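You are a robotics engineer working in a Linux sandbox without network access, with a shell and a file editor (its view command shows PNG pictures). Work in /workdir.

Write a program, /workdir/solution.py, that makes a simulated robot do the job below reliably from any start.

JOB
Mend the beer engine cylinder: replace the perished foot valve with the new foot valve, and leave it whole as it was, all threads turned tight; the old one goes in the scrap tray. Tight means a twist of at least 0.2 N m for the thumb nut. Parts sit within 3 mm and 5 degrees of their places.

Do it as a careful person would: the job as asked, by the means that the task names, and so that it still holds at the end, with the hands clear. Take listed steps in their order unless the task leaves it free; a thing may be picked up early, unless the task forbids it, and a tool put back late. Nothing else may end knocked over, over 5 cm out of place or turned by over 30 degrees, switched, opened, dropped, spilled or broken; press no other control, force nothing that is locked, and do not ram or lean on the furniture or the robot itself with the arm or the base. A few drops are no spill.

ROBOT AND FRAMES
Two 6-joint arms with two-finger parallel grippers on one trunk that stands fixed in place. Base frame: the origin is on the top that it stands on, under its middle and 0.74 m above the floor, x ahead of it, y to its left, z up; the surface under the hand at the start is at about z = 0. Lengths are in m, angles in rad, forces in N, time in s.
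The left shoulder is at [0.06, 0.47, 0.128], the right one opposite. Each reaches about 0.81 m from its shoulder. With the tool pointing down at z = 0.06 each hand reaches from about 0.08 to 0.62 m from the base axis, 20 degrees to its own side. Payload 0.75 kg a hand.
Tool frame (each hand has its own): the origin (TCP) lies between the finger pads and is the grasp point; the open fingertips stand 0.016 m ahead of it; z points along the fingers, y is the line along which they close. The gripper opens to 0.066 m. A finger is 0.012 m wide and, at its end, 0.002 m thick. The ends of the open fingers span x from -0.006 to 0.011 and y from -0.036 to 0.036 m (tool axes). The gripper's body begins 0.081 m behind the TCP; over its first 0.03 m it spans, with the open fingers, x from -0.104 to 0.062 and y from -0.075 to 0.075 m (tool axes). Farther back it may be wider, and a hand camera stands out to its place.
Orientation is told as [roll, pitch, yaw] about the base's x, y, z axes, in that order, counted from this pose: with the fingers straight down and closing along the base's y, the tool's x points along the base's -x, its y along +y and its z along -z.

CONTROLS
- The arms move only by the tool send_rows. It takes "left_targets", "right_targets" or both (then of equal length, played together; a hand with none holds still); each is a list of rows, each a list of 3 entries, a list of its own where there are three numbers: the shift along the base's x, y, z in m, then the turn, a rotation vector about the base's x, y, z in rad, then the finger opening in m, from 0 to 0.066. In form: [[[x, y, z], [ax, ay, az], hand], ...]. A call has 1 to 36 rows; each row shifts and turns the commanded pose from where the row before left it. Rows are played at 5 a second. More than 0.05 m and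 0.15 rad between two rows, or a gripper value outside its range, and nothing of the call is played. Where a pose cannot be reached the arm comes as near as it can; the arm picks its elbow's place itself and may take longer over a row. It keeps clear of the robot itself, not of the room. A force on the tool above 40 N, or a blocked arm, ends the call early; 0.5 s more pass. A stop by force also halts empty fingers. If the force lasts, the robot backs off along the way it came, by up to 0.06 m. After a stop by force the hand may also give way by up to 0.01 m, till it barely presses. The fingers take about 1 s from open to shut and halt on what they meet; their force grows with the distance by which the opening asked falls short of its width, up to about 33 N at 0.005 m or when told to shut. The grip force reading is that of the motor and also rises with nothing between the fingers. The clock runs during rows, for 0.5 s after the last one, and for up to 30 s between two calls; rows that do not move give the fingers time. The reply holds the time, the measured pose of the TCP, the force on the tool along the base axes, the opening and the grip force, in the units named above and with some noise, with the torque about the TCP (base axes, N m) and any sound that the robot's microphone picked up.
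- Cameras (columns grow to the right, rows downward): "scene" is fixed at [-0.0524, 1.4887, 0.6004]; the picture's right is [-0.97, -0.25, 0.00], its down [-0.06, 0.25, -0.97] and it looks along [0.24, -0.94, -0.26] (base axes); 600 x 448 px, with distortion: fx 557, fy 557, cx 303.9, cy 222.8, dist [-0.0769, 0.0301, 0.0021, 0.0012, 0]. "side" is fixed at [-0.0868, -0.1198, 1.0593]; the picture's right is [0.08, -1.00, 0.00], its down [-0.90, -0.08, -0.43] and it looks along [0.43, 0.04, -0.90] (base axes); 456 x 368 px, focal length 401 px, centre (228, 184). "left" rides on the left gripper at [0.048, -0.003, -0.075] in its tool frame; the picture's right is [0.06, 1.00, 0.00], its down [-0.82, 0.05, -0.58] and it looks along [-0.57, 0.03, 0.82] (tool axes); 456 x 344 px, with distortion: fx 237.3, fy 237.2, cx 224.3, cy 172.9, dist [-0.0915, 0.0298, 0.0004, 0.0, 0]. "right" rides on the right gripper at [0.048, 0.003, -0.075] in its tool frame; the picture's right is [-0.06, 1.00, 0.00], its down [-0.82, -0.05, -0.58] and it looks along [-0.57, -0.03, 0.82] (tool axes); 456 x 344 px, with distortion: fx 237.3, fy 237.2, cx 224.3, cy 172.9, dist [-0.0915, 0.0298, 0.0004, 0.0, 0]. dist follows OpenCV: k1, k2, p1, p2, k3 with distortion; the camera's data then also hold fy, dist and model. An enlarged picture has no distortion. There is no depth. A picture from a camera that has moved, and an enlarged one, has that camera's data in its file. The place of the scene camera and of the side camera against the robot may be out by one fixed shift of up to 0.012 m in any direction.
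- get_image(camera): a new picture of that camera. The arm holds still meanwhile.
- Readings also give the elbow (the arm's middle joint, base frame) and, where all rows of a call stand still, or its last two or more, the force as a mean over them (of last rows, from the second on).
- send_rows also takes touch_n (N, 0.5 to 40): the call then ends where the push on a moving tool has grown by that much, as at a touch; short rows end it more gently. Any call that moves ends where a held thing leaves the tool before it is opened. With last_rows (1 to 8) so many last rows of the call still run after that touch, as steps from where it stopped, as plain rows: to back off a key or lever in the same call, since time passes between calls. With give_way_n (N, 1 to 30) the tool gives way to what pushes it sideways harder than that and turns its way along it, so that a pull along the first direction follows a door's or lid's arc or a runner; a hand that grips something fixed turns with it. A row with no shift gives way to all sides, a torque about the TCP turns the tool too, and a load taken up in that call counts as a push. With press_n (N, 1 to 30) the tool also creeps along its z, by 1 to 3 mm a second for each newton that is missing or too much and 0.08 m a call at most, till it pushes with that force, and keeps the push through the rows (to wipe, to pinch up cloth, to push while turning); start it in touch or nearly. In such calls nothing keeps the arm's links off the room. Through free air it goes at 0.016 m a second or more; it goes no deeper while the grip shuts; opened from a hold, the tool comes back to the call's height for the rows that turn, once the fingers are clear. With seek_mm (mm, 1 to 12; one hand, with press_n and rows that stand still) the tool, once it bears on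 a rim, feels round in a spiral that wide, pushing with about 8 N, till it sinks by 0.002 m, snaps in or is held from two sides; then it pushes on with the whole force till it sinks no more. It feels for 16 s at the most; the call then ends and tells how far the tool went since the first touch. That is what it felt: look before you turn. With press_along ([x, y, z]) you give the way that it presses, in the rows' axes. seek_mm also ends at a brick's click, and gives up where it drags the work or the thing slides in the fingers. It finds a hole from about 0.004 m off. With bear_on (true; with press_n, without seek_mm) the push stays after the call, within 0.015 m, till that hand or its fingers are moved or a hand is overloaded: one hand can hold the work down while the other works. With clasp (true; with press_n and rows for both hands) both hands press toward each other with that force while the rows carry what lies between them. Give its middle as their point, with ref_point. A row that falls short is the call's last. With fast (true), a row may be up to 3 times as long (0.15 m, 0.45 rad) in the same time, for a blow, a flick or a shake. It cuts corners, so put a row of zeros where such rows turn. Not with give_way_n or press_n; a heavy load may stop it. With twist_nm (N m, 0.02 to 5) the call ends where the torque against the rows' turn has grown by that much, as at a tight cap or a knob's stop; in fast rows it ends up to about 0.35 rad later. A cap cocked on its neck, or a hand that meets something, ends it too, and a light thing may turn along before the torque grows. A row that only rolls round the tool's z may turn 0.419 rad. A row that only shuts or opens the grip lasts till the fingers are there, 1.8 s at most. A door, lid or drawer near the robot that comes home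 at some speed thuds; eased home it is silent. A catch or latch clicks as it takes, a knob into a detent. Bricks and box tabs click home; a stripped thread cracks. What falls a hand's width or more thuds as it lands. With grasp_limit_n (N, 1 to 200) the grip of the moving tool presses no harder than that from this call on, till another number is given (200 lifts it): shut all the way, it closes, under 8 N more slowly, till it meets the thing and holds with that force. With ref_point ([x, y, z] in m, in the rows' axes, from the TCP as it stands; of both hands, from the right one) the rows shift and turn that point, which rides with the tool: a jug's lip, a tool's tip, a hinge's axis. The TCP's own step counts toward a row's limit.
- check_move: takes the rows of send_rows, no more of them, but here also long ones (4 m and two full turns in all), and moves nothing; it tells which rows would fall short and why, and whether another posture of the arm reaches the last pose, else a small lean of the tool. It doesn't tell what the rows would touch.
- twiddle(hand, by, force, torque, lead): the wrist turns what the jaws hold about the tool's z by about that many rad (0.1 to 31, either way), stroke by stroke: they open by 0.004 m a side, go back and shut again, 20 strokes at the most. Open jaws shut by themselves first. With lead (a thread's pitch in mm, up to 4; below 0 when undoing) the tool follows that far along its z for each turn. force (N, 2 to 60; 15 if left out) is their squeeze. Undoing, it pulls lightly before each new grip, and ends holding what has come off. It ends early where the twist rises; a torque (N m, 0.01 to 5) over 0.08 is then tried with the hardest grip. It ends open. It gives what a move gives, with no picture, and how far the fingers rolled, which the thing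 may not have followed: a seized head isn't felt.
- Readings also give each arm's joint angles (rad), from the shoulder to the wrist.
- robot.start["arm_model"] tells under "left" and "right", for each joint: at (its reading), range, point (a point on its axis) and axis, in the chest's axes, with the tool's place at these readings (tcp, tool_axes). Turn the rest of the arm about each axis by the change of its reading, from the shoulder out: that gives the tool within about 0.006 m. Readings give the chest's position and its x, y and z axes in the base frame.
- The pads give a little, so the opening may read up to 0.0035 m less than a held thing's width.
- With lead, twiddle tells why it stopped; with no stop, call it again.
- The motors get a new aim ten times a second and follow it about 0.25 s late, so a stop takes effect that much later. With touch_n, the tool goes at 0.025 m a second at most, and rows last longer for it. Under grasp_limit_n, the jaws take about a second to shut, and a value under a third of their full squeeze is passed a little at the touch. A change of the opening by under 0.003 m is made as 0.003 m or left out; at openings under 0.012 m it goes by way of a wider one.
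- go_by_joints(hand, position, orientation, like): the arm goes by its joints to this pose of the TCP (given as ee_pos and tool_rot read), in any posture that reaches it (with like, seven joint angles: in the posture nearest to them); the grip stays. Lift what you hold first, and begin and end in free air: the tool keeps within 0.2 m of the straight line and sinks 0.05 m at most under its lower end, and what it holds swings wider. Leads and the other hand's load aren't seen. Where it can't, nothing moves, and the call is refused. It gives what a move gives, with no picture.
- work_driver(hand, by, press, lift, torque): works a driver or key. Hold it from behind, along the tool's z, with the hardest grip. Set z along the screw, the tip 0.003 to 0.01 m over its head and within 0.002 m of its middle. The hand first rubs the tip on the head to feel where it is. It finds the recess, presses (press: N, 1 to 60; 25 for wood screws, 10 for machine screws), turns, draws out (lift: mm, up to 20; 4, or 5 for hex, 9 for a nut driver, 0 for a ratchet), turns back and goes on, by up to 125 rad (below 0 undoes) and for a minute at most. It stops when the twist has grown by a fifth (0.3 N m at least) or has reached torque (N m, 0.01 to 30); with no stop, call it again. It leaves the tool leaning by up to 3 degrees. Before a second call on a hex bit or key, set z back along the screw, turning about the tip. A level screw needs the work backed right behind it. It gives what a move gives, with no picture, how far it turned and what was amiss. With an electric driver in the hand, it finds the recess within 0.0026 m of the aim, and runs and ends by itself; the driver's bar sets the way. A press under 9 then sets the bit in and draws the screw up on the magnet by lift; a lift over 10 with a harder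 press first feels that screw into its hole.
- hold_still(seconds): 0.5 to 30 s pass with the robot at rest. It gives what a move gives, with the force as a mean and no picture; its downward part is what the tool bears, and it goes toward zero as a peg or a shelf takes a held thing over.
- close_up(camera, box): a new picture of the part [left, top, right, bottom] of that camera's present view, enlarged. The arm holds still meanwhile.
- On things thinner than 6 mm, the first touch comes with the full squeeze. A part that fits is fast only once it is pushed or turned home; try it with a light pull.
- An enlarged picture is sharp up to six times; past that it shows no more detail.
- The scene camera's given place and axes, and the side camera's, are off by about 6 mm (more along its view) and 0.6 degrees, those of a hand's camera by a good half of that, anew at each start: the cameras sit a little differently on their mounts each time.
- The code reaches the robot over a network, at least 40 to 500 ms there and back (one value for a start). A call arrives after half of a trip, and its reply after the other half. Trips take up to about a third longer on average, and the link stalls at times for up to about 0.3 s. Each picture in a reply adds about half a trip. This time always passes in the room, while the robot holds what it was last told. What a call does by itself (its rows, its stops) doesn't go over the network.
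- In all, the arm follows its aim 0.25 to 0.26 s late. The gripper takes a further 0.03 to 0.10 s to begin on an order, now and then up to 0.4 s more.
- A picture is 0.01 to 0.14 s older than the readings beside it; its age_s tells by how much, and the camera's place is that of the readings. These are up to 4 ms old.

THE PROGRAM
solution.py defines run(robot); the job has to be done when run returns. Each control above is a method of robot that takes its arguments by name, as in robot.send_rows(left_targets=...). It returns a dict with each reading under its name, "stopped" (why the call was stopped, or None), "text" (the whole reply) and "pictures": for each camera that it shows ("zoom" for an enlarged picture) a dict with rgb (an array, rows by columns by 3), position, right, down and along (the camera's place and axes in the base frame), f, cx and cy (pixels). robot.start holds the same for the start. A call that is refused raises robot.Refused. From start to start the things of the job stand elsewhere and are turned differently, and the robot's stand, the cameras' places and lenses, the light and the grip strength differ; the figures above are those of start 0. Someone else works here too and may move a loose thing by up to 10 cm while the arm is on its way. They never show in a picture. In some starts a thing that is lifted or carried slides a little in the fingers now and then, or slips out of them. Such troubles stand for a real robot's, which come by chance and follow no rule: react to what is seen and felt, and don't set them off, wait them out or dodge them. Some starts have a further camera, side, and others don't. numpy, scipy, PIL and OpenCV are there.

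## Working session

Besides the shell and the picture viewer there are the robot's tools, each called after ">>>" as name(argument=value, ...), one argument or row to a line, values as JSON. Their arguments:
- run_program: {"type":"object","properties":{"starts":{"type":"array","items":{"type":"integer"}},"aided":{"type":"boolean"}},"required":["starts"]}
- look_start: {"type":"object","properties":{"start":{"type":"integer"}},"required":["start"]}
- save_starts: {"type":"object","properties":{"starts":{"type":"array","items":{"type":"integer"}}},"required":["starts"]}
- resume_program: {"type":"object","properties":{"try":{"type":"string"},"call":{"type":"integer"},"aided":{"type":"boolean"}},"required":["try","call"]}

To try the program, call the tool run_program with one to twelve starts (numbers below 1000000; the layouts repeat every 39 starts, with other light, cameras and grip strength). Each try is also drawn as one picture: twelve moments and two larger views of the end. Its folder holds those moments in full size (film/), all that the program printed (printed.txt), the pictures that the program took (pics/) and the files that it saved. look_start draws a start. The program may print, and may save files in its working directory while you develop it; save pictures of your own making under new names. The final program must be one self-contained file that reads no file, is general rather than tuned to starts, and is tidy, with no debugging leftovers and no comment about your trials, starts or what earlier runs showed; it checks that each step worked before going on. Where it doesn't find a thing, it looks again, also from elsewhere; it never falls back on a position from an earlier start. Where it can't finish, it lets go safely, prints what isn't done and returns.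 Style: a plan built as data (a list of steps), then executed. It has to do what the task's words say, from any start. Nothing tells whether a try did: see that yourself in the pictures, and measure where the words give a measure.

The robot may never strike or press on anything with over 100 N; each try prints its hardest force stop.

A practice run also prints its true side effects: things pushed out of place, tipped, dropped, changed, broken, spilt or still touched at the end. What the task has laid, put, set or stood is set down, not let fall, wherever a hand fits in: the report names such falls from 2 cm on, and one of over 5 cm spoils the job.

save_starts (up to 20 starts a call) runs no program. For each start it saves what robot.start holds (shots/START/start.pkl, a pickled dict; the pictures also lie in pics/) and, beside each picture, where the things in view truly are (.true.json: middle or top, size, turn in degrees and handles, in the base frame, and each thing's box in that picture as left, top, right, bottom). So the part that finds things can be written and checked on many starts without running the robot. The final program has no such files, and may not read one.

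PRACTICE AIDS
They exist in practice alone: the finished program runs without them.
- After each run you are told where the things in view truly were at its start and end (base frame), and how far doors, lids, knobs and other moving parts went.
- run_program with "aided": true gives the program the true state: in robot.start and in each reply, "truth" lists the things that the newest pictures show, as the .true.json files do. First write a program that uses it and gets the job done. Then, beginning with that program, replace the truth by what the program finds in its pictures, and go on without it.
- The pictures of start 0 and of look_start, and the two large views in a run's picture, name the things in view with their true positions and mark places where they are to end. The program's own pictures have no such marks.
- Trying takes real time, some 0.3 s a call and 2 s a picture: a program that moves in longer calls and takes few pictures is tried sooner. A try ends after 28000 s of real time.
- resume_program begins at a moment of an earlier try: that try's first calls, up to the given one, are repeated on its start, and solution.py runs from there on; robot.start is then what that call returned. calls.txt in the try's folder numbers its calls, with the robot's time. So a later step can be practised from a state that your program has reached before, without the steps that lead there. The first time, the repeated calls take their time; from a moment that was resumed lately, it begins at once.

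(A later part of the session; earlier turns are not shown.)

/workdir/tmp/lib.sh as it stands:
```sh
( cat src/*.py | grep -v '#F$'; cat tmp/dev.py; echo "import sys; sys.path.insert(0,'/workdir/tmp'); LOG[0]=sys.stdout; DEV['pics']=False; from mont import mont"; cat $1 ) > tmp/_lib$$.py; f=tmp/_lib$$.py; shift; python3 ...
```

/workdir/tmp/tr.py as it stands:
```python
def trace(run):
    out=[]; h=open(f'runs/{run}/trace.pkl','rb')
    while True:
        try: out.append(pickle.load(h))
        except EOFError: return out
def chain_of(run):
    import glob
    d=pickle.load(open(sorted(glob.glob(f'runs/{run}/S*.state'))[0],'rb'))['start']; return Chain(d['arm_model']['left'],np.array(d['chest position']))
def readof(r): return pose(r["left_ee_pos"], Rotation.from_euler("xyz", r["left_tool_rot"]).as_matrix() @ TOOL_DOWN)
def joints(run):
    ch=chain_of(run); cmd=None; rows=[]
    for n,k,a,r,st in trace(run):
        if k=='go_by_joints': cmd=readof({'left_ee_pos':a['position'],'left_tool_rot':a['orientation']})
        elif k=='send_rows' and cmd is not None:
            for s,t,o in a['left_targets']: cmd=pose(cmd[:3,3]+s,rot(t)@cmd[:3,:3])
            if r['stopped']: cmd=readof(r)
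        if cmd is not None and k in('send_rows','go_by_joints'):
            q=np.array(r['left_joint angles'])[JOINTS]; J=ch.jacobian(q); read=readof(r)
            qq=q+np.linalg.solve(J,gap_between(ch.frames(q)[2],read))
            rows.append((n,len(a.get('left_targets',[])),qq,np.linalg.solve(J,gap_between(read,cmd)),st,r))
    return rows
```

```bash
cd /workdir && cat src/h_work.py src/i_plan.py
```

```text
# ---------------------------------------------------------------- the work

SWING = 2.8
FREE_NUT = 0.171
TIGHT = 0.3
OFF_NUT = NUT.width + 0.01
PECKS = [(0, 0)] + [0.00055 * np.sqrt(k) * np.array([np.cos(2.4 * k), np.sin(2.4 * k)]) for k in range(16)]


class Fitter:
    """The steps of the job; each may be begun again after a trouble."""

    def __init__(self, robot):
        self.arm, self.bench = Arm(robot), Bench()
        self.hand = Hand(self.arm, self.bench)
        self.look = Lookout(self.hand)

    def survey(self):
        """Find the cylinder, calibrate the arm on it, and find the other things."""
        arm, bench, look = self.arm, self.bench, self.look
        if not arm.cal.sights:
            look.find_cylinder()
        bench.note("base", np.eye(4))
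        for name in ["old valve", "cage"] + OUTSIDE:
            bench.note(name, SEATS[name])
        sights = 0
        for turn, lean in SIDES:
            bench.note("arm's foot", pose(arm.waist))
            bench.note("mast", inv(arm.cal.base))
            if sights < 4 and look.stand_off(UP * 0.05, turn, lean, 0.34):
                sights += look.sight()
        if sights < 3:
            raise Trouble("the cylinder was not made out from enough sides")
        look.sweep(["leaflet", "tray", "new valve"], 4)
        if not any(look.sight_fingers() for _ in look.views(self.clear_place("cage"), 0.25)):
            raise Trouble("the fingers were not made out")

    def clear_place(self, name, elbow_room=0.0):
        """A place to stand a part, which has just been seen to be free."""
        seen = None
        for x, y in SWEEP:
            place = self.bench.free_place(name, self.arm.waist, elbow_room)
            if place is not None and seen is not None and np.linalg.norm(place - seen) < 0.05:
                return place
            seen = np.array([x, y, 0]) if place is None else place
            if any(self.look.views(seen)):
                self.look.glance()
        if place is None:
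            raise Trouble(f"there is no free place for the {name}")
        return place

    def grips(self, name):
        """The proper grips on an upright part, as options for the hand; each gives the part's pose and its hold."""
        part, T = KINDS[name], self.bench.things[name]
        if tilt_of(T) > UPRIGHT:
            return []
        seated = self.bench.on_cylinder(name)
        poses = [standing(*T[:3, 3], angle * DEG + (0 if seated else yaw_of(T)))
                 for angle in (part.seat_spins if seated else part.spins)]
        return [(T @ inv(part.hold), 0.6 * (seated and k > 0), (T, part.hold)) for k, T in enumerate(poses)]

    def slanted_grips(self, name):
        """Grips across a part in any pose; the best let it be set down the most upright."""
        hand, part, T = self.hand, KINDS[name], self.bench.things[name]
        spins, options = (np.array(part.spins) + part.yaw) * DEG, []
        if np.sin(tilt_of(T)) > 0.25 and part.spins is ALL_ROUND:
            spins = np.arctan2(-T[2, 1], -T[2, 0]) + np.array([0, -18, 18, -36, 36]) * DEG
        height, width = part.girth_at(T)
        for slant, flip, angle in product(np.arange(0, np.pi, 6 * DEG), (0, np.pi), spins):
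            tool = T @ standing(0, 0, height, angle) @ pitched(-slant) @ pose(axes=tool_axes(flip)) @ pose(-PADS - (0.003, 0, 0))
            if tilt_of(tool) > np.pi - MOST_LEAN and (lift := hand.off_bench(tool, wide_for(width))) < 0.004:
                hold = inv(raised(tool, lift)) @ T
                rest = part.rest_for(hold)
                lean = np.pi - min(tilt_of(tool), tilt_of(rest @ inv(hold)))
                if lean < MOST_LEAN + DEG and hand.off_bench(rest @ inv(hold), wide_for(width)) < 0.006:
                    options.append((T @ inv(hold), 2 * lean + 3 * tilt_of(rest) + 3 * abs(tool[2, 1]) + 100 * lift, (T, hold)))
        return options

    def best_grip(self, name, grips, opening):
        bench = self.bench
        beside = [other for other in bench.things if other == name or bench.on_cylinder(name) and bench.on_cylinder(other)]
        return self.hand.choose(grips(name), opening, beside)

    def take(self, name, grips, width):
        """Grip a part and lift it clear; grips gives the ways to do so from where it is."""
        arm, bench, hand, look = self.arm, self.bench, self.hand, self.look
        opening = wide_for(width)
        for _ in range(4):
            grip = self.best_grip(name, grips, opening)
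            if grip is None:
                raise Trouble(f"the hand has no room at the {name}")
            T, hold = grip
            bench.note(name, T)
            hand.travel(hand.hover(T @ inv(hold), opening, 0.02), opening)
            if bench.on_cylinder(name):
                look.sight()
            if look.confirm(name):
                break
        else:
            raise Trouble(f"the {name} does not stay where it is seen")
        goal = bench.things[name] @ inv(hold)
        goal = raised(goal, hand.off_bench(goal, opening))
        arm.plumb(raised(goal, 0.022))
        arm.settle(raised(goal, 0.022), 0.001)
        arm.settle(goal, speed=0.03)
        dev_show(self, "grip at", goal)  #D
        hand.shut(name, width)
        arm.go(raised(arm.tool, 0.015), 0.03, touching=True)
        hand.rise()

    def set_down(self, places, opening):
        """Set the held part down in the best of some poses, each with its penalty."""
        hand, name, options = self.hand, self.hand.held, []
        for T, penalty in places:
            short = hand.off_bench(T @ inv(hand.hold), opening)
            if short < 0.012:
                options.append((raised(T, short) @ inv(hand.hold), penalty + 100 * short, raised(T, short)))
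        T = hand.choose(options, opening)
        if T is None:
            raise Trouble(f"the hand has no room to set the {name} down")
        hand.travel(hand.hover(T @ inv(hand.hold), opening, 0.02))
        self.look.regard_load()
        self.lower(T)
        hand.let_go(opening)
        hand.rise()

    def lower(self, T):
        """Bring the held part straight down till it just bears on what is under it at T."""
        arm, goal = self.arm, self.hand.tool_for(T)
        if arm.tool[2, 3] > goal[2, 3] + 0.012:
            arm.plumb(raised(goal, 0.007), 0.06)
        arm.go(goal, 0.015, touching=True)
        for _ in range(5):
            height = arm.tool[2, 3]
            dev_show(self, "lowered", goal)  #D
            arm.rows([np.r_[0, 0, -0.0012, 0, 0, 0]])
            if height - arm.tool[2, 3] < 0.0005:
                break
        dev_show(self, "bears", goal)  #D

    def put_by(self, name, place):
        """Set the held part down on the bench, as upright as the grip allows, and look how it has come to rest."""
        rest, outward = KINDS[name].rest_for(self.hand.hold), unit(place - self.arm.waist)
        poses = [standing(*place, angle * DEG) @ rest for angle in ALL_ROUND]
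        self.set_down([(T, T[:3, 2] @ outward) for T in poses], wide_for(self.hand.width))
        self.look.confirm(name)

    def take_anyhow(self, name):
        """Pick a part up as it lies."""
        part, bench = KINDS[name], self.bench
        place = apply(bench.things[name], part.middle) * (1, 1, 0)
        if "rack" not in bench.things and any(self.look.views(place)):
            self.look.glance(["rack"], place, 0.1)
        self.take(name, self.slanted_grips, part.girth_at(bench.things[name])[1])

    def at_hand(self, name):
        """Whether a part stands where the hand has room for the proper grip."""
        return self.hand.held != name and self.best_grip(name, self.grips, wide_for(KINDS[name].width)) is not None

    def stand_up(self, name):
        """Have a part stand at hand; one that lies is turned up in stages."""
        for _ in range(8):
            if self.at_hand(name):
                return
            place = self.clear_place(name, 0.05)
            if self.hand.held != name:
                self.take_anyhow(name)
            self.put_by(name, place)
        raise Trouble(f"the {name} does not stand")

    def fetch(self, name):
        """Have a part in the proper grip."""
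        part, hand = KINDS[name], self.hand
        if hand.held != name or hand.width != part.width or tilt_of(inv(part.hold) @ hand.hold) > UPRIGHT:
            self.stand_up(name)
            self.take(name, self.grips, part.width)

    def park(self, name):
        """Have a part stand on the bench, out of the way of the work."""
        if self.hand.held != name:
            self.stand_up(name)
        if self.hand.held == name or np.hypot(*self.bench.things[name][:2, 3]) < 0.08 + 0.05 * KINDS[name].tall:
            place = self.clear_place(name)
            self.fetch(name)
            self.put_by(name, place)

    def in_tray(self, name):
        """Look whether a part lies in the scrap tray."""
        bench, look = self.bench, self.look
        any(look.views(bench.things["tray"][:3, 3]))
        look.confirm("tray")
        if self.hand.held == name or bench.on_cylinder(name):
            return False
        look.confirm(name)
        place = apply(inv(bench.things["tray"]) @ bench.things[name], KINDS[name].middle)
        return np.abs(place / (0.05, 0.036, 0.035)).max() < 1

    def scrap(self, name):
        """Have a part lie in the scrap tray."""
        hand, part = self.hand, KINDS[name]
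        if self.in_tray(name):
            return
        if self.at_hand(name):
            self.fetch(name)
        elif hand.held != name:
            self.take_anyhow(name)
        self.in_tray(name)
        tray = self.bench.things["tray"]
        tools = [(spin(self.arm.heading(tray[:3, 3])) @ pitched(-lean * DEG) @ pose(axes=tool_axes(yaw * DEG)), lean / 8)
                 for lean in (0, 12, 24) for yaw in ALL_ROUND[::2]]
        self.set_down([(pose(apply(tray, (x, 0, 0.004))) @ part.resting(tool @ hand.hold), penalty + 40 * abs(x))
                       for x in (0, 0.02, -0.02) for tool, penalty in tools], hand.width + 0.012)
        if not self.in_tray(name):
            raise Trouble(f"the {name} is not in the tray")

    def enter(self, T, gate, host):
        """Feed the held part, upright as at T, into a close fit; where it stays on the rim, try beside."""
        arm, hand = self.arm, self.hand
        top = self.bench.things[host]
        centre = T[:2, 3] + 0.5 * apply(top, UP * (gate - top[2, 3]))[:2]
        for attempt, aside in enumerate(PECKS):
            above = pose((*(centre + aside), gate + 0.003), T[:3, :3])
            arm.plumb(hand.tool_for(raised(above, 0.001)), 0.02 if attempt else 0.06)
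            if attempt % 6 == 2 or (not attempt and gate == max(KINDS[hand.held].gates)):
                self.look.regard_load()
                self.look.sight()
            goal, foot = hand.tool_for(above), hand.hold[:3, 3]
            arm.settle(goal, 0.0004, foot, 0.02)
            dev_show(self, f"gate {gate} try {attempt}", goal, foot)  #D
            for _ in range(4):
                height = apply(arm.tool, foot)[2]
                arm.go(raised(goal, height - above[2, 3] - 0.0035), 0.01, touching=True)
                dev_show(self, "  in?", goal, foot)  #D
                if apply(arm.tool, foot)[2] < gate - 0.0025:
                    return
                if height < gate + 0.0015 and apply(arm.tool, foot)[2] > height - 0.001:
                    break
        raise Trouble(f"the {hand.held} does not go in")

    def seat(self, name):
        """Put a part in its place on the cylinder."""
        bench, hand, part = self.bench, self.hand, KINDS[name]
        self.fetch(name)
        seats = [(SEATS[name] @ spin(angle * DEG), 2.0 * bool(angle)) for angle in part.seat_spins]
        T = hand.choose([(hand.tool_for(T), penalty, T) for T, penalty in seats], wide_for(part.width),
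                        [n for n in bench.things if bench.on_cylinder(n)])
        if T is None:
            raise Trouble(f"the hand has no room at the {name}'s seat")
        hand.travel(hand.hover(hand.tool_for(T), wide_for(part.width)))
        self.look.regard_load()
        for gate, host in part.gates.items():
            self.enter(T, gate, host)
        self.lower(T)
        hand.let_go(wide_for(part.width))
        hand.rise()
        self.look.sight()
        self.look.confirm(name)
        self.check_seat(name)

    def check_seat(self, name):
        T = self.bench.things[name]
        if np.linalg.norm(T[:3, 3] - SEATS[name][:3, 3]) > 0.0028 or tilt_of(T) > 3 * DEG:
            raise Trouble(f"the {name} does not sit in its place")

    def wind(self, end):
        """Turn the open fingers to one end of the wrist's swing."""
        self.arm.roll(self.arm.q[5] - end)

    def nut_grip(self, T):
        """The tool's pose, at its present yaw, with a nut at T on its axis."""
        return pose(T[:3, 3] + UP * NUT.tip, tool_axes(tool_angles(self.arm.tool)[0])) @ pose((-NUT.aside, 0, -TIP_Z))

    def over_rod(self, name, opening=None):
        """Bring the hand over a nut's rod, ready for pure turns of the wrist."""
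        place = SEATS[name][:3, 3] + UP * 0.03
        self.hand.travel(self.hand.hover(pose(place, tool_axes(self.arm.heading(place))), wide_for(NUT.width), 0.025), opening)
        self.arm.take_aim()

    def unscrew(self, name):
        """Spin a nut off its rod and stand it on the bench."""
        arm, bench, hand, look = self.arm, self.bench, self.hand, self.look
        place = self.clear_place(name)
        if hand.held != name and bench.on_cylinder(name):
            self.over_rod(name, OFF_NUT)
            look.sight()
            look.landmark = BASE.solids
            look.confirm(name)
            for _ in range(14):
                self.wind(-SWING)
                T = bench.things[name]
                arm.settle(self.nut_grip(T), 0.001, speed=0.05)
                hand.shut(name, NUT.width)
                height = arm.tool[2, 3]
                arm.roll(-2 * SWING, 0.008 if T[2, 3] > FREE_NUT - 0.0022 else 0.001)
                dev_show(self, "stroke", self.nut_grip(T))  #D
                if arm.tool[2, 3] > height + 0.0035:
                    break
                hand.let_go(OFF_NUT)
                bench.note(name, raised(T, min(PITCH * SWING / np.pi, FREE_NUT - T[2, 3])))
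            else:
                raise Trouble(f"the {name} does not come off")
        if hand.held == name:
            self.put_by(name, place)
        else:
            self.park(name)

    def start_nut(self, name):
        """Put a nut on its rod and turn it till the thread takes."""
        arm, hand = self.arm, self.hand
        if hand.held == name or not self.on_rod(self.bench.things[name]):
            self.fetch(name)
            self.over_rod(name)
            self.wind(SWING)
            self.look.regard_load()
            T = standing(*SEATS[name][:2, 3], FREE_NUT, yaw_of(arm.tool @ hand.hold))
            self.enter(T, ROD_TOP, "base")
            self.lower(T)
            arm.roll(2 * SWING, -PITCH, twist_nm=TIGHT)
            hand.let_go(OFF_NUT)

    def on_rod(self, T):
        return np.hypot(T[0, 3], abs(T[1, 3]) - ROD_Y) < 0.004 and 0.15 < T[2, 3] < ROD_TOP - 0.002

    def stroke(self, name, angle, rate=0.41):
        """Turn a nut down its rod, or up it by a negative angle; returns whether it came tight."""
        arm, T = self.arm, self.bench.things[name]
        self.wind(angle / 2)
        arm.settle(self.nut_grip(T), 0.001, speed=0.05)
        self.hand.shut(name, NUT.width)
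        tight = arm.roll(angle, -PITCH * angle / (2 * np.pi), rate, twist_nm=TIGHT if angle > 0 else 4 * TIGHT)
        dev_show(self, f"stroke {angle:.1f}", self.nut_grip(T))  #D
        self.hand.let_go(OFF_NUT)
        self.bench.note(name, raised(T, -PITCH * (angle / 2 - arm.q[5]) / (2 * np.pi)))
        return tight

    def height_of(self, name):
        """Look how far a nut stands above its seat; endless if it is not on its rod."""
        self.over_rod(name, OFF_NUT)
        self.look.confirm(name)
        log("   height", name, mm((self.bench.things[name] - SEATS[name])[2, 3]), dev_truth("nut", "cover"))  #D
        return (self.bench.things[name] - SEATS[name])[2, 3] if self.on_rod(self.bench.things[name]) else np.inf

    def run_down(self, name):
        """Have a nut on its rod, all but touching the cover, which one tight nut alone would tip."""
        for _ in range(7):
            self.start_nut(name)
            height = self.height_of(name)
            if -0.0008 < height < 0.001:
                return
            if height < np.inf:
                angle = 2 * np.pi * (height - (0.0009 if height > 0.0025 else 0.0004)) / PITCH
                count = int(np.ceil(abs(angle) / (2 * SWING)))
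                if any(self.stroke(name, angle / count) for _ in range(count)) and self.height_of(name) > 0.002:
                    self.stroke(name, -2 * SWING)
                    raise Trouble(f"the {name} binds on its rod")
        raise Trouble(f"the {name} does not run down")

    def tighten(self, *nuts):
        """Turn the nuts by turns, a little at a time to keep the cover level, till each stays tight."""
        in_a_row = 0
        for name in nuts * 10:
            if abs(self.height_of(name)) > 0.002:
                in_a_row = 0
                for nut in sorted(nuts, key=self.height_of):
                    self.run_down(nut)
            else:
                in_a_row = in_a_row + 1 if self.stroke(name, 3.0, 0.1) else 0
            if in_a_row > len(nuts):
                return
        raise Trouble("the nuts do not come tight")

    def inspect(self):
        """Look whether the cylinder is whole as it was."""
        self.look.landmark = CYLINDER.solids
        if not any(self.look.sight() and self.look.fit("cover", [SEATS["cover"]]) for _ in self.look.views(UP * 0.08, 0.34)):
            raise Trouble("the cylinder does not look whole")
        self.check_seat("cover")

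    def withdraw(self):
        """Leave the hand open and high above the bench, near the arm's foot."""
        heading = self.arm.heading(np.zeros(3)) + 30 * DEG
        self.hand.travel(standing(*self.arm.waist[:2], 0.3, heading) @ pose((0.22, 0, 0), TOOL_DOWN), OPEN)

    def free_hand(self):
        """After a trouble: give up a part that has left the fingers or is fast on its rod, and get into free air."""
        arm, hand, name = self.arm, self.hand, self.hand.held
        if name:
            arm.grip(0)
            if arm.opening < hand.width / 2:
                log("   DROPPED", name, mm((arm.tool @ hand.hold)[:3, 3]))  #D
                hand.let_go(0.0)
                self.bench.forget(name)
            elif self.on_rod(arm.tool @ hand.hold):
                hand.let_go(wide_for(NUT.width))
        elif not arm.asked:
            arm.grip(wide_for(arm.opening))
        hand.rise()

    def recover(self):
        """Get ready to begin a step again, and find what has been lost."""
        self.free_hand()
        for name in self.look.missing(self.bench.last):
            if name != self.hand.held:
                self.look.find(name)

    def give_up(self):
        """Set down what is in the hand, and take the hand clear."""
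        self.free_hand()
        self.bench.last = dict(self.bench.things)
        if self.hand.held:
            self.put_by(self.hand.held, self.clear_place(self.hand.held))
        self.withdraw()


# ---------------------------------------------------------------- the plan

PLAN = [
    (Fitter.survey, (), "find the things"),
    (Fitter.stand_up, ("new valve",), "stand the new valve upright"),
    (Fitter.unscrew, ("left nut",), "take off the left nut"),
    (Fitter.unscrew, ("right nut",), "take off the right nut"),
    (Fitter.park, ("cover",), "take off the cover"),
    (Fitter.park, ("piston",), "take out the piston"),
    (Fitter.park, ("barrel",), "take off the barrel"),
    (Fitter.park, ("cage",), "take out the valve cage"),
    (Fitter.scrap, ("old valve",), "put the perished valve in the scrap tray"),
    (Fitter.seat, ("new valve",), "fit the new valve"),
    (Fitter.seat, ("cage",), "put back the valve cage"),
    (Fitter.seat, ("barrel",), "put back the barrel"),
    (Fitter.seat, ("piston",), "put back the piston"),
    (Fitter.seat, ("cover",), "put back the cover"),
    (Fitter.run_down, ("left nut",), "run the left nut down"),
    (Fitter.run_down, ("right nut",), "run the right nut down"),
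    (Fitter.tighten, ("right nut", "left nut"), "tighten the nuts"),
    (Fitter.inspect, (), "make sure that the cylinder is whole"),
    (Fitter.scrap, ("old valve",), "make sure that the perished valve is in the scrap tray"),
    (Fitter.withdraw, (), "take the hand clear"),
]
ATTEMPTS = 4


def carry_out(fitter, step, arguments, purpose):
    """Do one step, beginning it again after a trouble; returns whether it got done."""
    for attempt in range(ATTEMPTS):
        try:
            if attempt:
                fitter.recover()
            step(fitter, *arguments)
            return True
        except Trouble as trouble:
            print(f"Trouble while trying to {purpose}: {trouble}")
            dev_trouble(fitter, trouble)  #D
    return False


def run(robot):
    fitter, first = dev_begin(robot)  #D
    fitter = Fitter(robot)  #F
    for number, (step, arguments, purpose) in enumerate(PLAN):
        if number < first: continue  #D
        if dev_step(fitter, number, purpose): return  #D
        if not carry_out(fitter, step, arguments, purpose):
            carry_out(fitter, Fitter.give_up, (), "let go safely")
            print("Not done: " + "; ".join(purpose for _, _, purpose in PLAN[number:]))
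            return
    print("The cylinder is whole again with its new valve, and the old one is in the scrap tray.")
```

```bash
cd /workdir && cat tmp/mk.sh tmp/final.sh tmp/lg.sh tmp/tc.sh tmp/ed.py; ls tmp | head -80; grep -n "fit the new valve" -A25 runs/032_start8/log.txt | cut -c1-200 | head -50
```

```text
# dev build: sh tmp/mk.sh 'python lines appended'
( cat src/*.py | grep -v '#F$'; cat tmp/dev.py; echo "$1"; [ -n "$2" ] && cat $2 ) > solution.py; python3 -m py_compile solution.py
cat src/*.py | grep -v '#D$' | sed 's/  #F$//' > solution.py; python3 -m py_compile solution.py
# compact log: sh tmp/lg.sh run fromstep tostep
sed -n "/STEP $2 /,/STEP $3 /p" runs/$1/log.txt | grep -v "shut on .*nut\|glance\|^      \[" | sed 's/  */ /g; s/\[ /[/g; s/ \]/]/g; s/ cpu.*//' | cut -c1-150
sh tmp/lib.sh tmp/t26.py "$@" | sed 's/  */ /g; s/\[ /[/g; s/ \]/]/g'
def sub(p,a,b,n=1):
    p='src/'+p+'.py' if '/' not in p else p
    s=open(p).read(); assert s.count(a)>=1,(p,a); open(p,'w').write(s.replace(a,b) if n==0 else s.replace(a,b,n))
def cut(p,a,z,b):
    p='src/'+p+'.py' if '/' not in p else p
    s=open(p).read(); i=s.index(a); j=s.index(z,i) if z else len(s); open(p,'w').write(s[:i]+b+s[j:])
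_lib.py
cmp.py
dev.py
dev0.py
dims.py
drop.py
e1.py
e10.py
e11.py
e12.py
e13.py
e14.py
e15.py
e16.py
e2.py
e3.py
e4.py
e5.py
e6.py
e7.py
e8.py
e9.py
ed.py
final.sh
lg.sh
lib.sh
m.png
mA.txt
mB.txt
mk.sh
mock.py
mock0.png
mock1.png
mock11.png
mock21.png
mock25.png
mock30.png
mont.py
o_barrel0.png
o_cage0.png
o_cage1.png
o_cover0.png
o_cover1.png
o_nut0.png
o_nut1.png
o_piston0.png
o_piston1.png
o_valve0.png
o_valve1.png
plot.py
poses.pkl
s1.py
st.py
summ.py
t1.py
t10.py
t11.py
t12.py
t13.py
t14.py
t15.py
t16.py
t17.py
t18.py
t19.py
t2.py
t20.py
t21.py
t22.py
t23.py
t24.py
t25.py
t26.py
t27.py
t28.py
t3.py
t4.py
t5.py
t6.py
t7.py
151:STEP 9 fit the new valve t=428 call 275 cpu 39
152-   choose room 0.028 yaw -57.0 lean [-1.7 -1.1] at [  86.  -160.4   38. ]
153-   choose room 0.028 yaw -57.0 lean [-1.7 -1.1] at [  86.  -160.4   38. ]
154-  [056_new_valve] share 0.59 n 427 d [-2.1 -2.5  1.5] [-0.3 -0.1  0. ] at [  83.1 -161.8   -0.6] tilt 0.3 yaw -0.0
155-   grip at t=440 off [-0.2 -0.8  1.1] [-0.1  0.8  0. ] F [1.6, -2.2, -1.8] Tz 0.02 o 31.0 q5 0.02
156-   shut on new valve: 0.0
157-TROUBLE the fingers did not get the new valve t 441.8 call 286 at [  83.5 -163.6   40.6] ['seat:1662', 'fetch:1595', 'take:1526', 'shut:1219']
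158-   choose room 0.028 yaw -57.0 lean [-1.7 -1.1] at [  83.9 -163.    39.5]
159-   choose room 0.028 yaw -57.0 lean [-1.7 -1.1] at [  83.9 -163.    39.5]
160-  [057_new_valve] share 0.06 n 430 d [1.1 3.7 1.1] [-0.  -0.1 -0. ] at [  84.2 -158.     0.5] tilt 0.1 yaw -0.0
161-   find new valve
162-  [058_new_valve] share 0.70 n 176 d [ 2.4  5.8 -3.5] [-0.5  0.7 -1.9] at [  85.5 -155.9   -0.5] tilt 56.6 yaw 149.3
163-TROUBLE the hand has no room at the new valve t 447.8 call 292 at [  52.9 -103.6  220.6] ['seat:1662', 'fetch:1595', 'take:1510']
164-  [059_glance]
165-  [060_rack] share 0.30 n 188 d [32.9  9.5  0. ] [-0. -0.  1.] at [176.3 -38.4   0. ] tilt 0.0 yaw 1.0
166-  [061_rack] share 0.14 n 241 d [-11.9 -13.    0. ] [-0.  -0.   0.7] at [ 96.5 -78.5   0. ] tilt 0.0 yaw 105.7
167-  [062_rack] share 0.21 n 220 d [36.  -4.1  0. ] [-0. -0.  1.] at [177.2 -93.2   0. ] tilt 0.0 yaw 1.0
168-  [063_glance]
169-   choose room 0.012 yaw -32.4 lean [-11.1 -17.4] at [  71.5 -147.1   21. ]
170-  [064_new_valve] share 0.65 n 406 d [-0.2 -0.1  2.2] [0.6 0.6 0.1] at [  85.2 -156.     1.7] tilt 55.8 yaw 149.0
171-   grip at t=470 off [ 0.1  0.2 -0.8] [ 0.   0.2 -0.5] F [0.7, -0.1, 1.7] Tz -0.04 o 46.0 q5 0.70
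172-   shut on new valve: 21.7
173-   choose room 0.028 yaw -91.3 lean [36.1 -0.3] at [131.9 -80.   24.5]
174-  [065_held] share 0.66 n 249 d [ 0.2  0.  -0.6] [ 0.2 -0.6 -0.1] at [-7.9  0.1 23.9] tilt 143.3 yaw -1.7
175-      [0.66 0.63 0.61 0.24]
176-   lowered t=482 off [ 1.7 -2.4  8.8] [-0.8 -0.5  0.1] F [-3.3, 6.0, -0.2] Tz -0.04 o 21.7 q5 -0.64
```

```bash
cd /workdir && cat tmp/dev.py | head -170; cat tmp/drop.py; cat tmp/st.py tmp/t27.py
```

```text
import pickle, os, time, traceback
np.set_printoptions(precision=4,suppress=True,linewidth=170)
LOG=[None]; DEV={'n':0,'pics':True}
def log(*a):
    if LOG[0] is None: LOG[0]=open('log.txt','w')
    print(*a,file=LOG[0],flush=True)
def mm(v): return (np.array(v)*1000).round(1)
def dg(v): return np.degrees(v).round(1)
def overlay(view,items,others=(),scale=1.0):
    im=cv2.resize(np.ascontiguousarray(view.rgb[:,:,::-1]),None,fx=scale,fy=scale,interpolation=cv2.INTER_CUBIC)
    for k,(solids,T) in enumerate(items):
        P,t=outline(view,solids,T,list(others),6.0)
        for u in view.project(apply(T,P)) if len(P) else []:
            cv2.circle(im,tuple(((u+0.5)*scale-0.5).round().astype(int)),1,[(0,255,0),(255,0,255),(255,255,0),(0,0,255)][k%4],-1)
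    return im
def plainview(view): return {a:b for a,b in view.__dict__.items() if a not in('slopes','tint')}
def loadview(path):
    d,k=pickle.load(open(path,'rb')); v=object.__new__(View); v.__dict__.update(d); v.slopes={}; return v,k
def dev_fit(tag,view,solids,T0,fit,others,tool=None,camera=None):
    DEV['n']+=1; n=f"{DEV['n']:03d}_{tag.replace(' ','_')}"
    if tool is not None: st=step_between(inv(T0)@tool,inv(fit.T)@tool); where=''
    elif camera is not None: st=gap_between(camera@T0,camera@fit.T); P=camera@fit.T; where=f'at {mm(P[:3,3])} tilt {dg(tilt_of(P))} yaw {dg(yaw_of(P))}'
    else: st=step_between(T0,fit.T); where=''
    log(f'  [{n}] share {fit.share:.2f} n {fit.count} d {mm(st[:3])} {dg(st[3:])} {where}')
    if DEV['pics']:
        cv2.imwrite(n+'.jpg',overlay(view,[(solids,fit.T)],others))
        f=DEV.get('fitter')
        if f: pickle.dump((plainview(view),dict(T0=T0,T=fit.T,camera=camera,things=dict(f.bench.things),opening=f.arm.opening,mount=f.look.eye.mount,held=f.hand.held,hold=f.hand.hold,wood=f.look.wood,tool=f.arm.tool)),open(n+'.pkl','wb'))
def bench_picture(b):
    im=np.dstack([b.bare*120]*3).astype(np.uint8); r=b.relief(); im[r>0]=np.c_[0*r[r>0],80+r[r>0].clip(0,.25)*700,255+0*r[r>0]]
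    return cv2.resize(im[::-1,::-1][20:-40,30:-50],None,fx=1.5,fy=1.5,interpolation=cv2.INTER_NEAREST)
def dev_glance(look,view,camera):
    DEV['n']+=1; n=f"{DEV['n']:03d}_glance"; log(f'  [{n}]')
    if DEV['pics']:
        a=view.rgb[:,:,::-1]; m=bench_picture(look.bench); cv2.imwrite(n+'.jpg',np.hstack([a,cv2.resize(m,(m.shape[1]*a.shape[0]//m.shape[0],a.shape[0]))]))
        pickle.dump((plainview(view),dict(camera=camera,things=dict(look.bench.things),opening=look.arm.opening,mount=look.eye.mount,wood=look.wood,waist=look.arm.waist)),open(n+'.pkl','wb'))
def dev_show(f,tag,goal,point=(0,0,TIP_Z)):
    a=f.arm; r=a.reply
    log(f"   {tag} t={r['time']:.0f} off {mm(apply(a.tool,point)-apply(goal,point))} {dg(gap_between(goal,a.tool)[3:])} F {r['left_ft_force']} Tz {r['left_wrist_torque'][2]} o {mm(a.opening)} q5 {a.q[5]:.2f}")
def dev_truth(*keys): return [(t['name'],t['centre'][2],t['yaw'],t['tilt']) for t in DEV.get('truth',[]) if any(k in t['name'] for k in keys)]
def dev_trouble(f,t): log('TROUBLE',t,'t',f.arm.reply['time'],'call',DEV['calls'][0],'at',mm(f.arm.tool[:3,3]),[x.name+':'+str(x.lineno) for x in traceback.extract_tb(t.__traceback__)][1:])
class Counted:
    def __init__(s,r,n): s.r=r; s.start=r.start; s.Refused=r.Refused; DEV['calls']=[n]
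    def __getattr__(s,k):
        def f(**a):
            DEV['calls'][0]+=1; r=getattr(s.r,k)(**a)
            if 'truth' in r: DEV['truth']=r['truth']
            if DEV['pics'] and 'left_ee_pos' in r:
                with open('trace.pkl','ab') as h: pickle.dump((DEV['calls'][0],k,a,{x:y for x,y in r.items() if x.startswith('left') or x in('time','stopped')},[x.name for x in traceback.extract_stack()][-7:-2]),h)
                for line in r['text'].splitlines():
                    if 'sound' in line or 'heard' in line: log('   SOUND',line)
            return r
        return f
def save_state(f,name):
    a=f.arm; c=a.cal
    d=dict(start={k:v for k,v in DEV['start'].items() if k!='pictures'},lens=dict(DEV['start']['pictures']['left']),arm={k:getattr(a,k) for k in('asked','aim','play','lag','way')},cal=dict(x=c.x,cov=c.cov,guess=c.guess),
      sights=[(t,l,x.__dict__) for t,l,x in c.sights],fs=[(t,x.__dict__) for t,x in c.finger_sights],things=f.bench.things,bare=f.bench.bare,held=f.hand.held,hold=f.hand.hold,width=f.hand.width,
      wood=f.look.wood,whole=f.look.landmark is CYLINDER.solids,mounts=f.look.eye.mounts,calls=DEV['calls'][0],n=DEV['n'],extra={k:v for k,v in f.__dict__.items() if k not in('arm','bench','hand','look')})
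    pickle.dump(d,open(name,'wb'))
def dev_begin(robot):
    if not RESUME:
        DEV['start']=robot.start; f=DEV['fitter']=Fitter(Counted(robot,0)); return f,0
    d=pickle.load(open(f'/workdir/runs/{RESUME[0]}/S{RESUME[1]:02d}.state','rb')); r=Counted(robot,d['calls']); DEV['n']=d['n']
    r.start=DEV['start']={**d['start'],'pictures':{'left':d['lens']}}; f=DEV['fitter']=Fitter(r); a=f.arm
    a.__dict__.update(d['arm']); a.cal.__dict__.update(d['cal']); a.cal.sights=[(t,l,Fit(**x)) for t,l,x in d['sights']]; a.cal.finger_sights=[(t,Fit(**x)) for t,x in d['fs']]
    f.bench.things=d['things']; f.bench.bare=d['bare']; f.hand.held=d['held']; f.hand.hold=d['hold']; f.hand.width=d.get('width'); f.look.wood=d['wood']; f.look.eye.mounts=d['mounts']; f.__dict__.update(d['extra'])
    if not d['whole']: f.look.landmark=BASE.solids
    a.reply=robot.start
    if 'left_ee_pos' not in a.reply: a.call('hold_still',seconds=0.5)
    return f,RESUME[1]
def dev_step(f,number,purpose):
    log(f"STEP {number} {purpose} t={f.arm.reply['time']:.0f} call {DEV['calls'][0]} cpu {time.process_time():.0f}")
    if number and DEV['pics']: save_state(f,f'S{number:02d}.state')
    if number in HOOKS: return HOOKS[number](f)
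    return number==LAST
RESUME=None; LAST=99; HOOKS={}
import glob
def which_start():
    p=DEV['start']['left_ee_pos']
    for f in glob.glob('/workdir/shots/*/start.pkl'):
        if np.allclose(pickle.load(open(f,'rb'))['left_ee_pos'],p,atol=3e-4): return int(f.split('/')[-2])
def arm_drops(f):
    k=which_start(); todo=dict(DROPS.get(k,{})); log('START',k,todo); rows=f.arm.rows
    def dropping(steps,**o):
        if DEV['step'] in todo and f.hand.held and len(steps)>4 and any(x.name=='reach' for x in traceback.extract_stack()):
            n=max(1,int(len(steps)*todo.pop(DEV['step']))); a=f.arm; w=min(a.opening+0.012,OPEN)
            a.call('send_rows',left_targets=[[s[:3].tolist(),s[3:].tolist(),0.0 if i<n else w] for i,s in enumerate(steps[:n+3])])
            a.grip(0); log('INJECTED DROP',f.hand.held); raise Trouble('injected drop')
        return rows(steps,**o)
    f.arm.rows=dropping
_dev_step=dev_step
def dev_step(f,number,purpose):
    if 'step' not in DEV: arm_drops(f)
    DEV['step']=number
    return _dev_step(f,number,purpose)
def rolltest(f):
    a=f.arm; f.over_rod('left nut',0.03); T=a.tool
    for tw in (0.02,0.03,0.05):
        f.wind(-SWING); T=a.tool; s=a.roll(-2*SWING,0,twist_nm=tw); log('ROLLTEST',tw,s,mm((a.tool-T)[:3,3]),a.q[5])
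    a.call('send_rows',left_targets=[[[0,0,0],[0,0,0],0.03]]); f.wind(0)
class Fake:
    Refused=KeyError
def load_fitter(run,step):
    d=pickle.load(open(f'/workdir/runs/{run}/S{step:02d}.state','rb')); r=Fake(); r.start={**d['start'],'pictures':{'left':d['lens']}}
    f=Fitter(r); a=f.arm; a.__dict__.update(d['arm']); a.cal.__dict__.update(d['cal'])
    f.bench.things=d['things']; f.bench.last=dict(d['things']); f.bench.bare=d['bare']; f.look.wood=d['wood']; f.look.eye.mounts=d['mounts']; return f
import glob
class Stub: pass
def stub_look(k):
    L=object.__new__(Lookout); L.bench=Bench(); L.bench.things=dict(k['things']); L.wood=k['wood']
    L.arm=Stub(); L.arm.opening=k['opening']; L.eye=Stub(); L.eye.mount=k['mount']; L.hand=Hand(L.arm,L.bench)
    if k.get('held'): L.hand.held,L.hand.hold,L.hand.width=k['held'],k['hold'],KINDS[k['held']].width
    return L
if __name__=='__main__' and sys.argv[1:2]==['tray']:
  out=[]
  def dev_fit(tag,view,solids,T0,fit,others,tool=None,camera=None): out.append((fit,camera@fit.T,overlay(view,[(solids,fit.T)],others)))
  for run in sorted(glob.glob('runs/030_*')):
    line=[]
    for f in sorted(glob.glob(run+'/*_tray.pkl'))[:14]:
        v,k=loadview(f); L=stub_look(k); L.bench.things.pop('tray',None); T=k['camera']@k['T0']
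        ok=L.fit('tray',[pose(T[:3,3]*(1,1,0))@r for r in KINDS['tray'].rests],(v,k['camera']),0.006,6)
        fit,P,im=out[-1]; n=f.split('/')[-1][:3]; cv2.imwrite(f'/tmp/tr_{run[14:]}_{n}.png',im)
        line.append(f"{n}:{fit.share:.2f}/{fit.count}"+(f"({P[0,3]*1e3:.0f},{P[1,3]*1e3:.0f},{P[2,3]*1e3:.0f},{dg(yaw_of(P))%180:.0f})" if fit.share>0.4 else '')+('*' if ok else ''))
    print(run[9:],' '.join(line))
```

```bash
cd /workdir && cat tmp/t26.py; sh tmp/tc.sh 032_start8 275 287
```

```text
exec(open('tmp/tr.py').read())
import glob
run,a,b=sys.argv[1],int(sys.argv[2]),int(sys.argv[3])
S=[pickle.load(open(f,'rb')) for f in sorted(glob.glob(f'runs/{run}/S*.state'))]
d=([s for s in S if s['calls']<=a] or S)[-1]; c=Calibration(chain_of(run)); c.__dict__.update(d['cal'])
for n,k,A,r,st in trace(run):
    if not a<=n<=b: continue
    q=np.array(r['left_joint angles'])[JOINTS]; E=c.to_bench(c.levers(q)); T=E@readof(r); y,l=tool_angles(T)
    print(n,f"{r['time']:.1f}",'/'.join(x[:6] for x in st[-3:-1]),len(A.get('left_targets',[])),mm(T[:3,3]),dg(y),dg(l),'o',mm(r['left_opening']),'g',r['left_grasp_force'],'F',np.round(r['left_ft_force']),'Tz',r['left_wrist_torque'][2],f'q5 {q[5]:.2f}','STOP' if r['stopped'] else '')
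276 431.6 go/droppi 12 [83.6 -156.3 60.] -56.9 [-1.7 -1.] o 31.0 g 0.0 F [-2. 4. 0.] Tz 0.04 q5 0.03 
278 433.2 go/droppi 1 [83.3 -163.7 60.9] -57.3 [-1.8 -1.1] o 31.0 g 0.1 F [-3. 4. -1.] Tz -0.01 q5 0.03 
279 434.1 trim/droppi 1 [83.8 -163.5 60.3] -57.4 [-1.6 -1.1] o 31.0 g 0.1 F [-3. 4. 0.] Tz 0.0 q5 0.03 
280 435.6 go/droppi 4 [87.5 -165. 43.] -56.9 [-2.1 -1.5] o 31.0 g 0.1 F [1. -1. 2.] Tz -0.02 q5 0.03 
281 436.4 go/droppi 1 [82.3 -163.4 34.2] -56.9 [-1.9 -1.] o 31.3 g 0.6 F [3. -6. 2.] Tz -0.05 q5 0.04 
282 437.3 go/droppi 1 [84.3 -158.6 34.4] -56.5 [-1.1 -0.8] o 31.0 g 0.4 F [-0. -0. -0.] Tz -0.04 q5 0.04 
283 438.4 go/droppi 2 [87.1 -163. 39.8] -56.6 [-1.9 -1.5] o 31.0 g 0.0 F [-1. 2. -1.] Tz 0.06 q5 0.04 
284 439.3 trim/droppi 1 [84.2 -163.5 40.8] -56.8 [-2.2 -0.6] o 31.0 g 0.0 F [1. -2. -0.] Tz 0.04 q5 0.03 
285 440.3 trim/droppi 1 [83.8 -163.5 40.6] -57.0 [-2. -0.4] o 31.0 g 0.0 F [2. -2. -2.] Tz 0.02 q5 0.02 
286 441.8 grip/droppi 2 [83.5 -163.6 40.6] -57.2 [-2.1 -0.4] o 0.0 g 25.9 F [1. -2. -2.] Tz 0.06 q5 0.02 
287 443.1 grip/droppi 2 [82.6 -161.5 40.9] -57.3 [-1.5 -0.2] o 18.0 g 0.0 F [-1. 1. -2.] Tz 0.02 q5 0.02 
```

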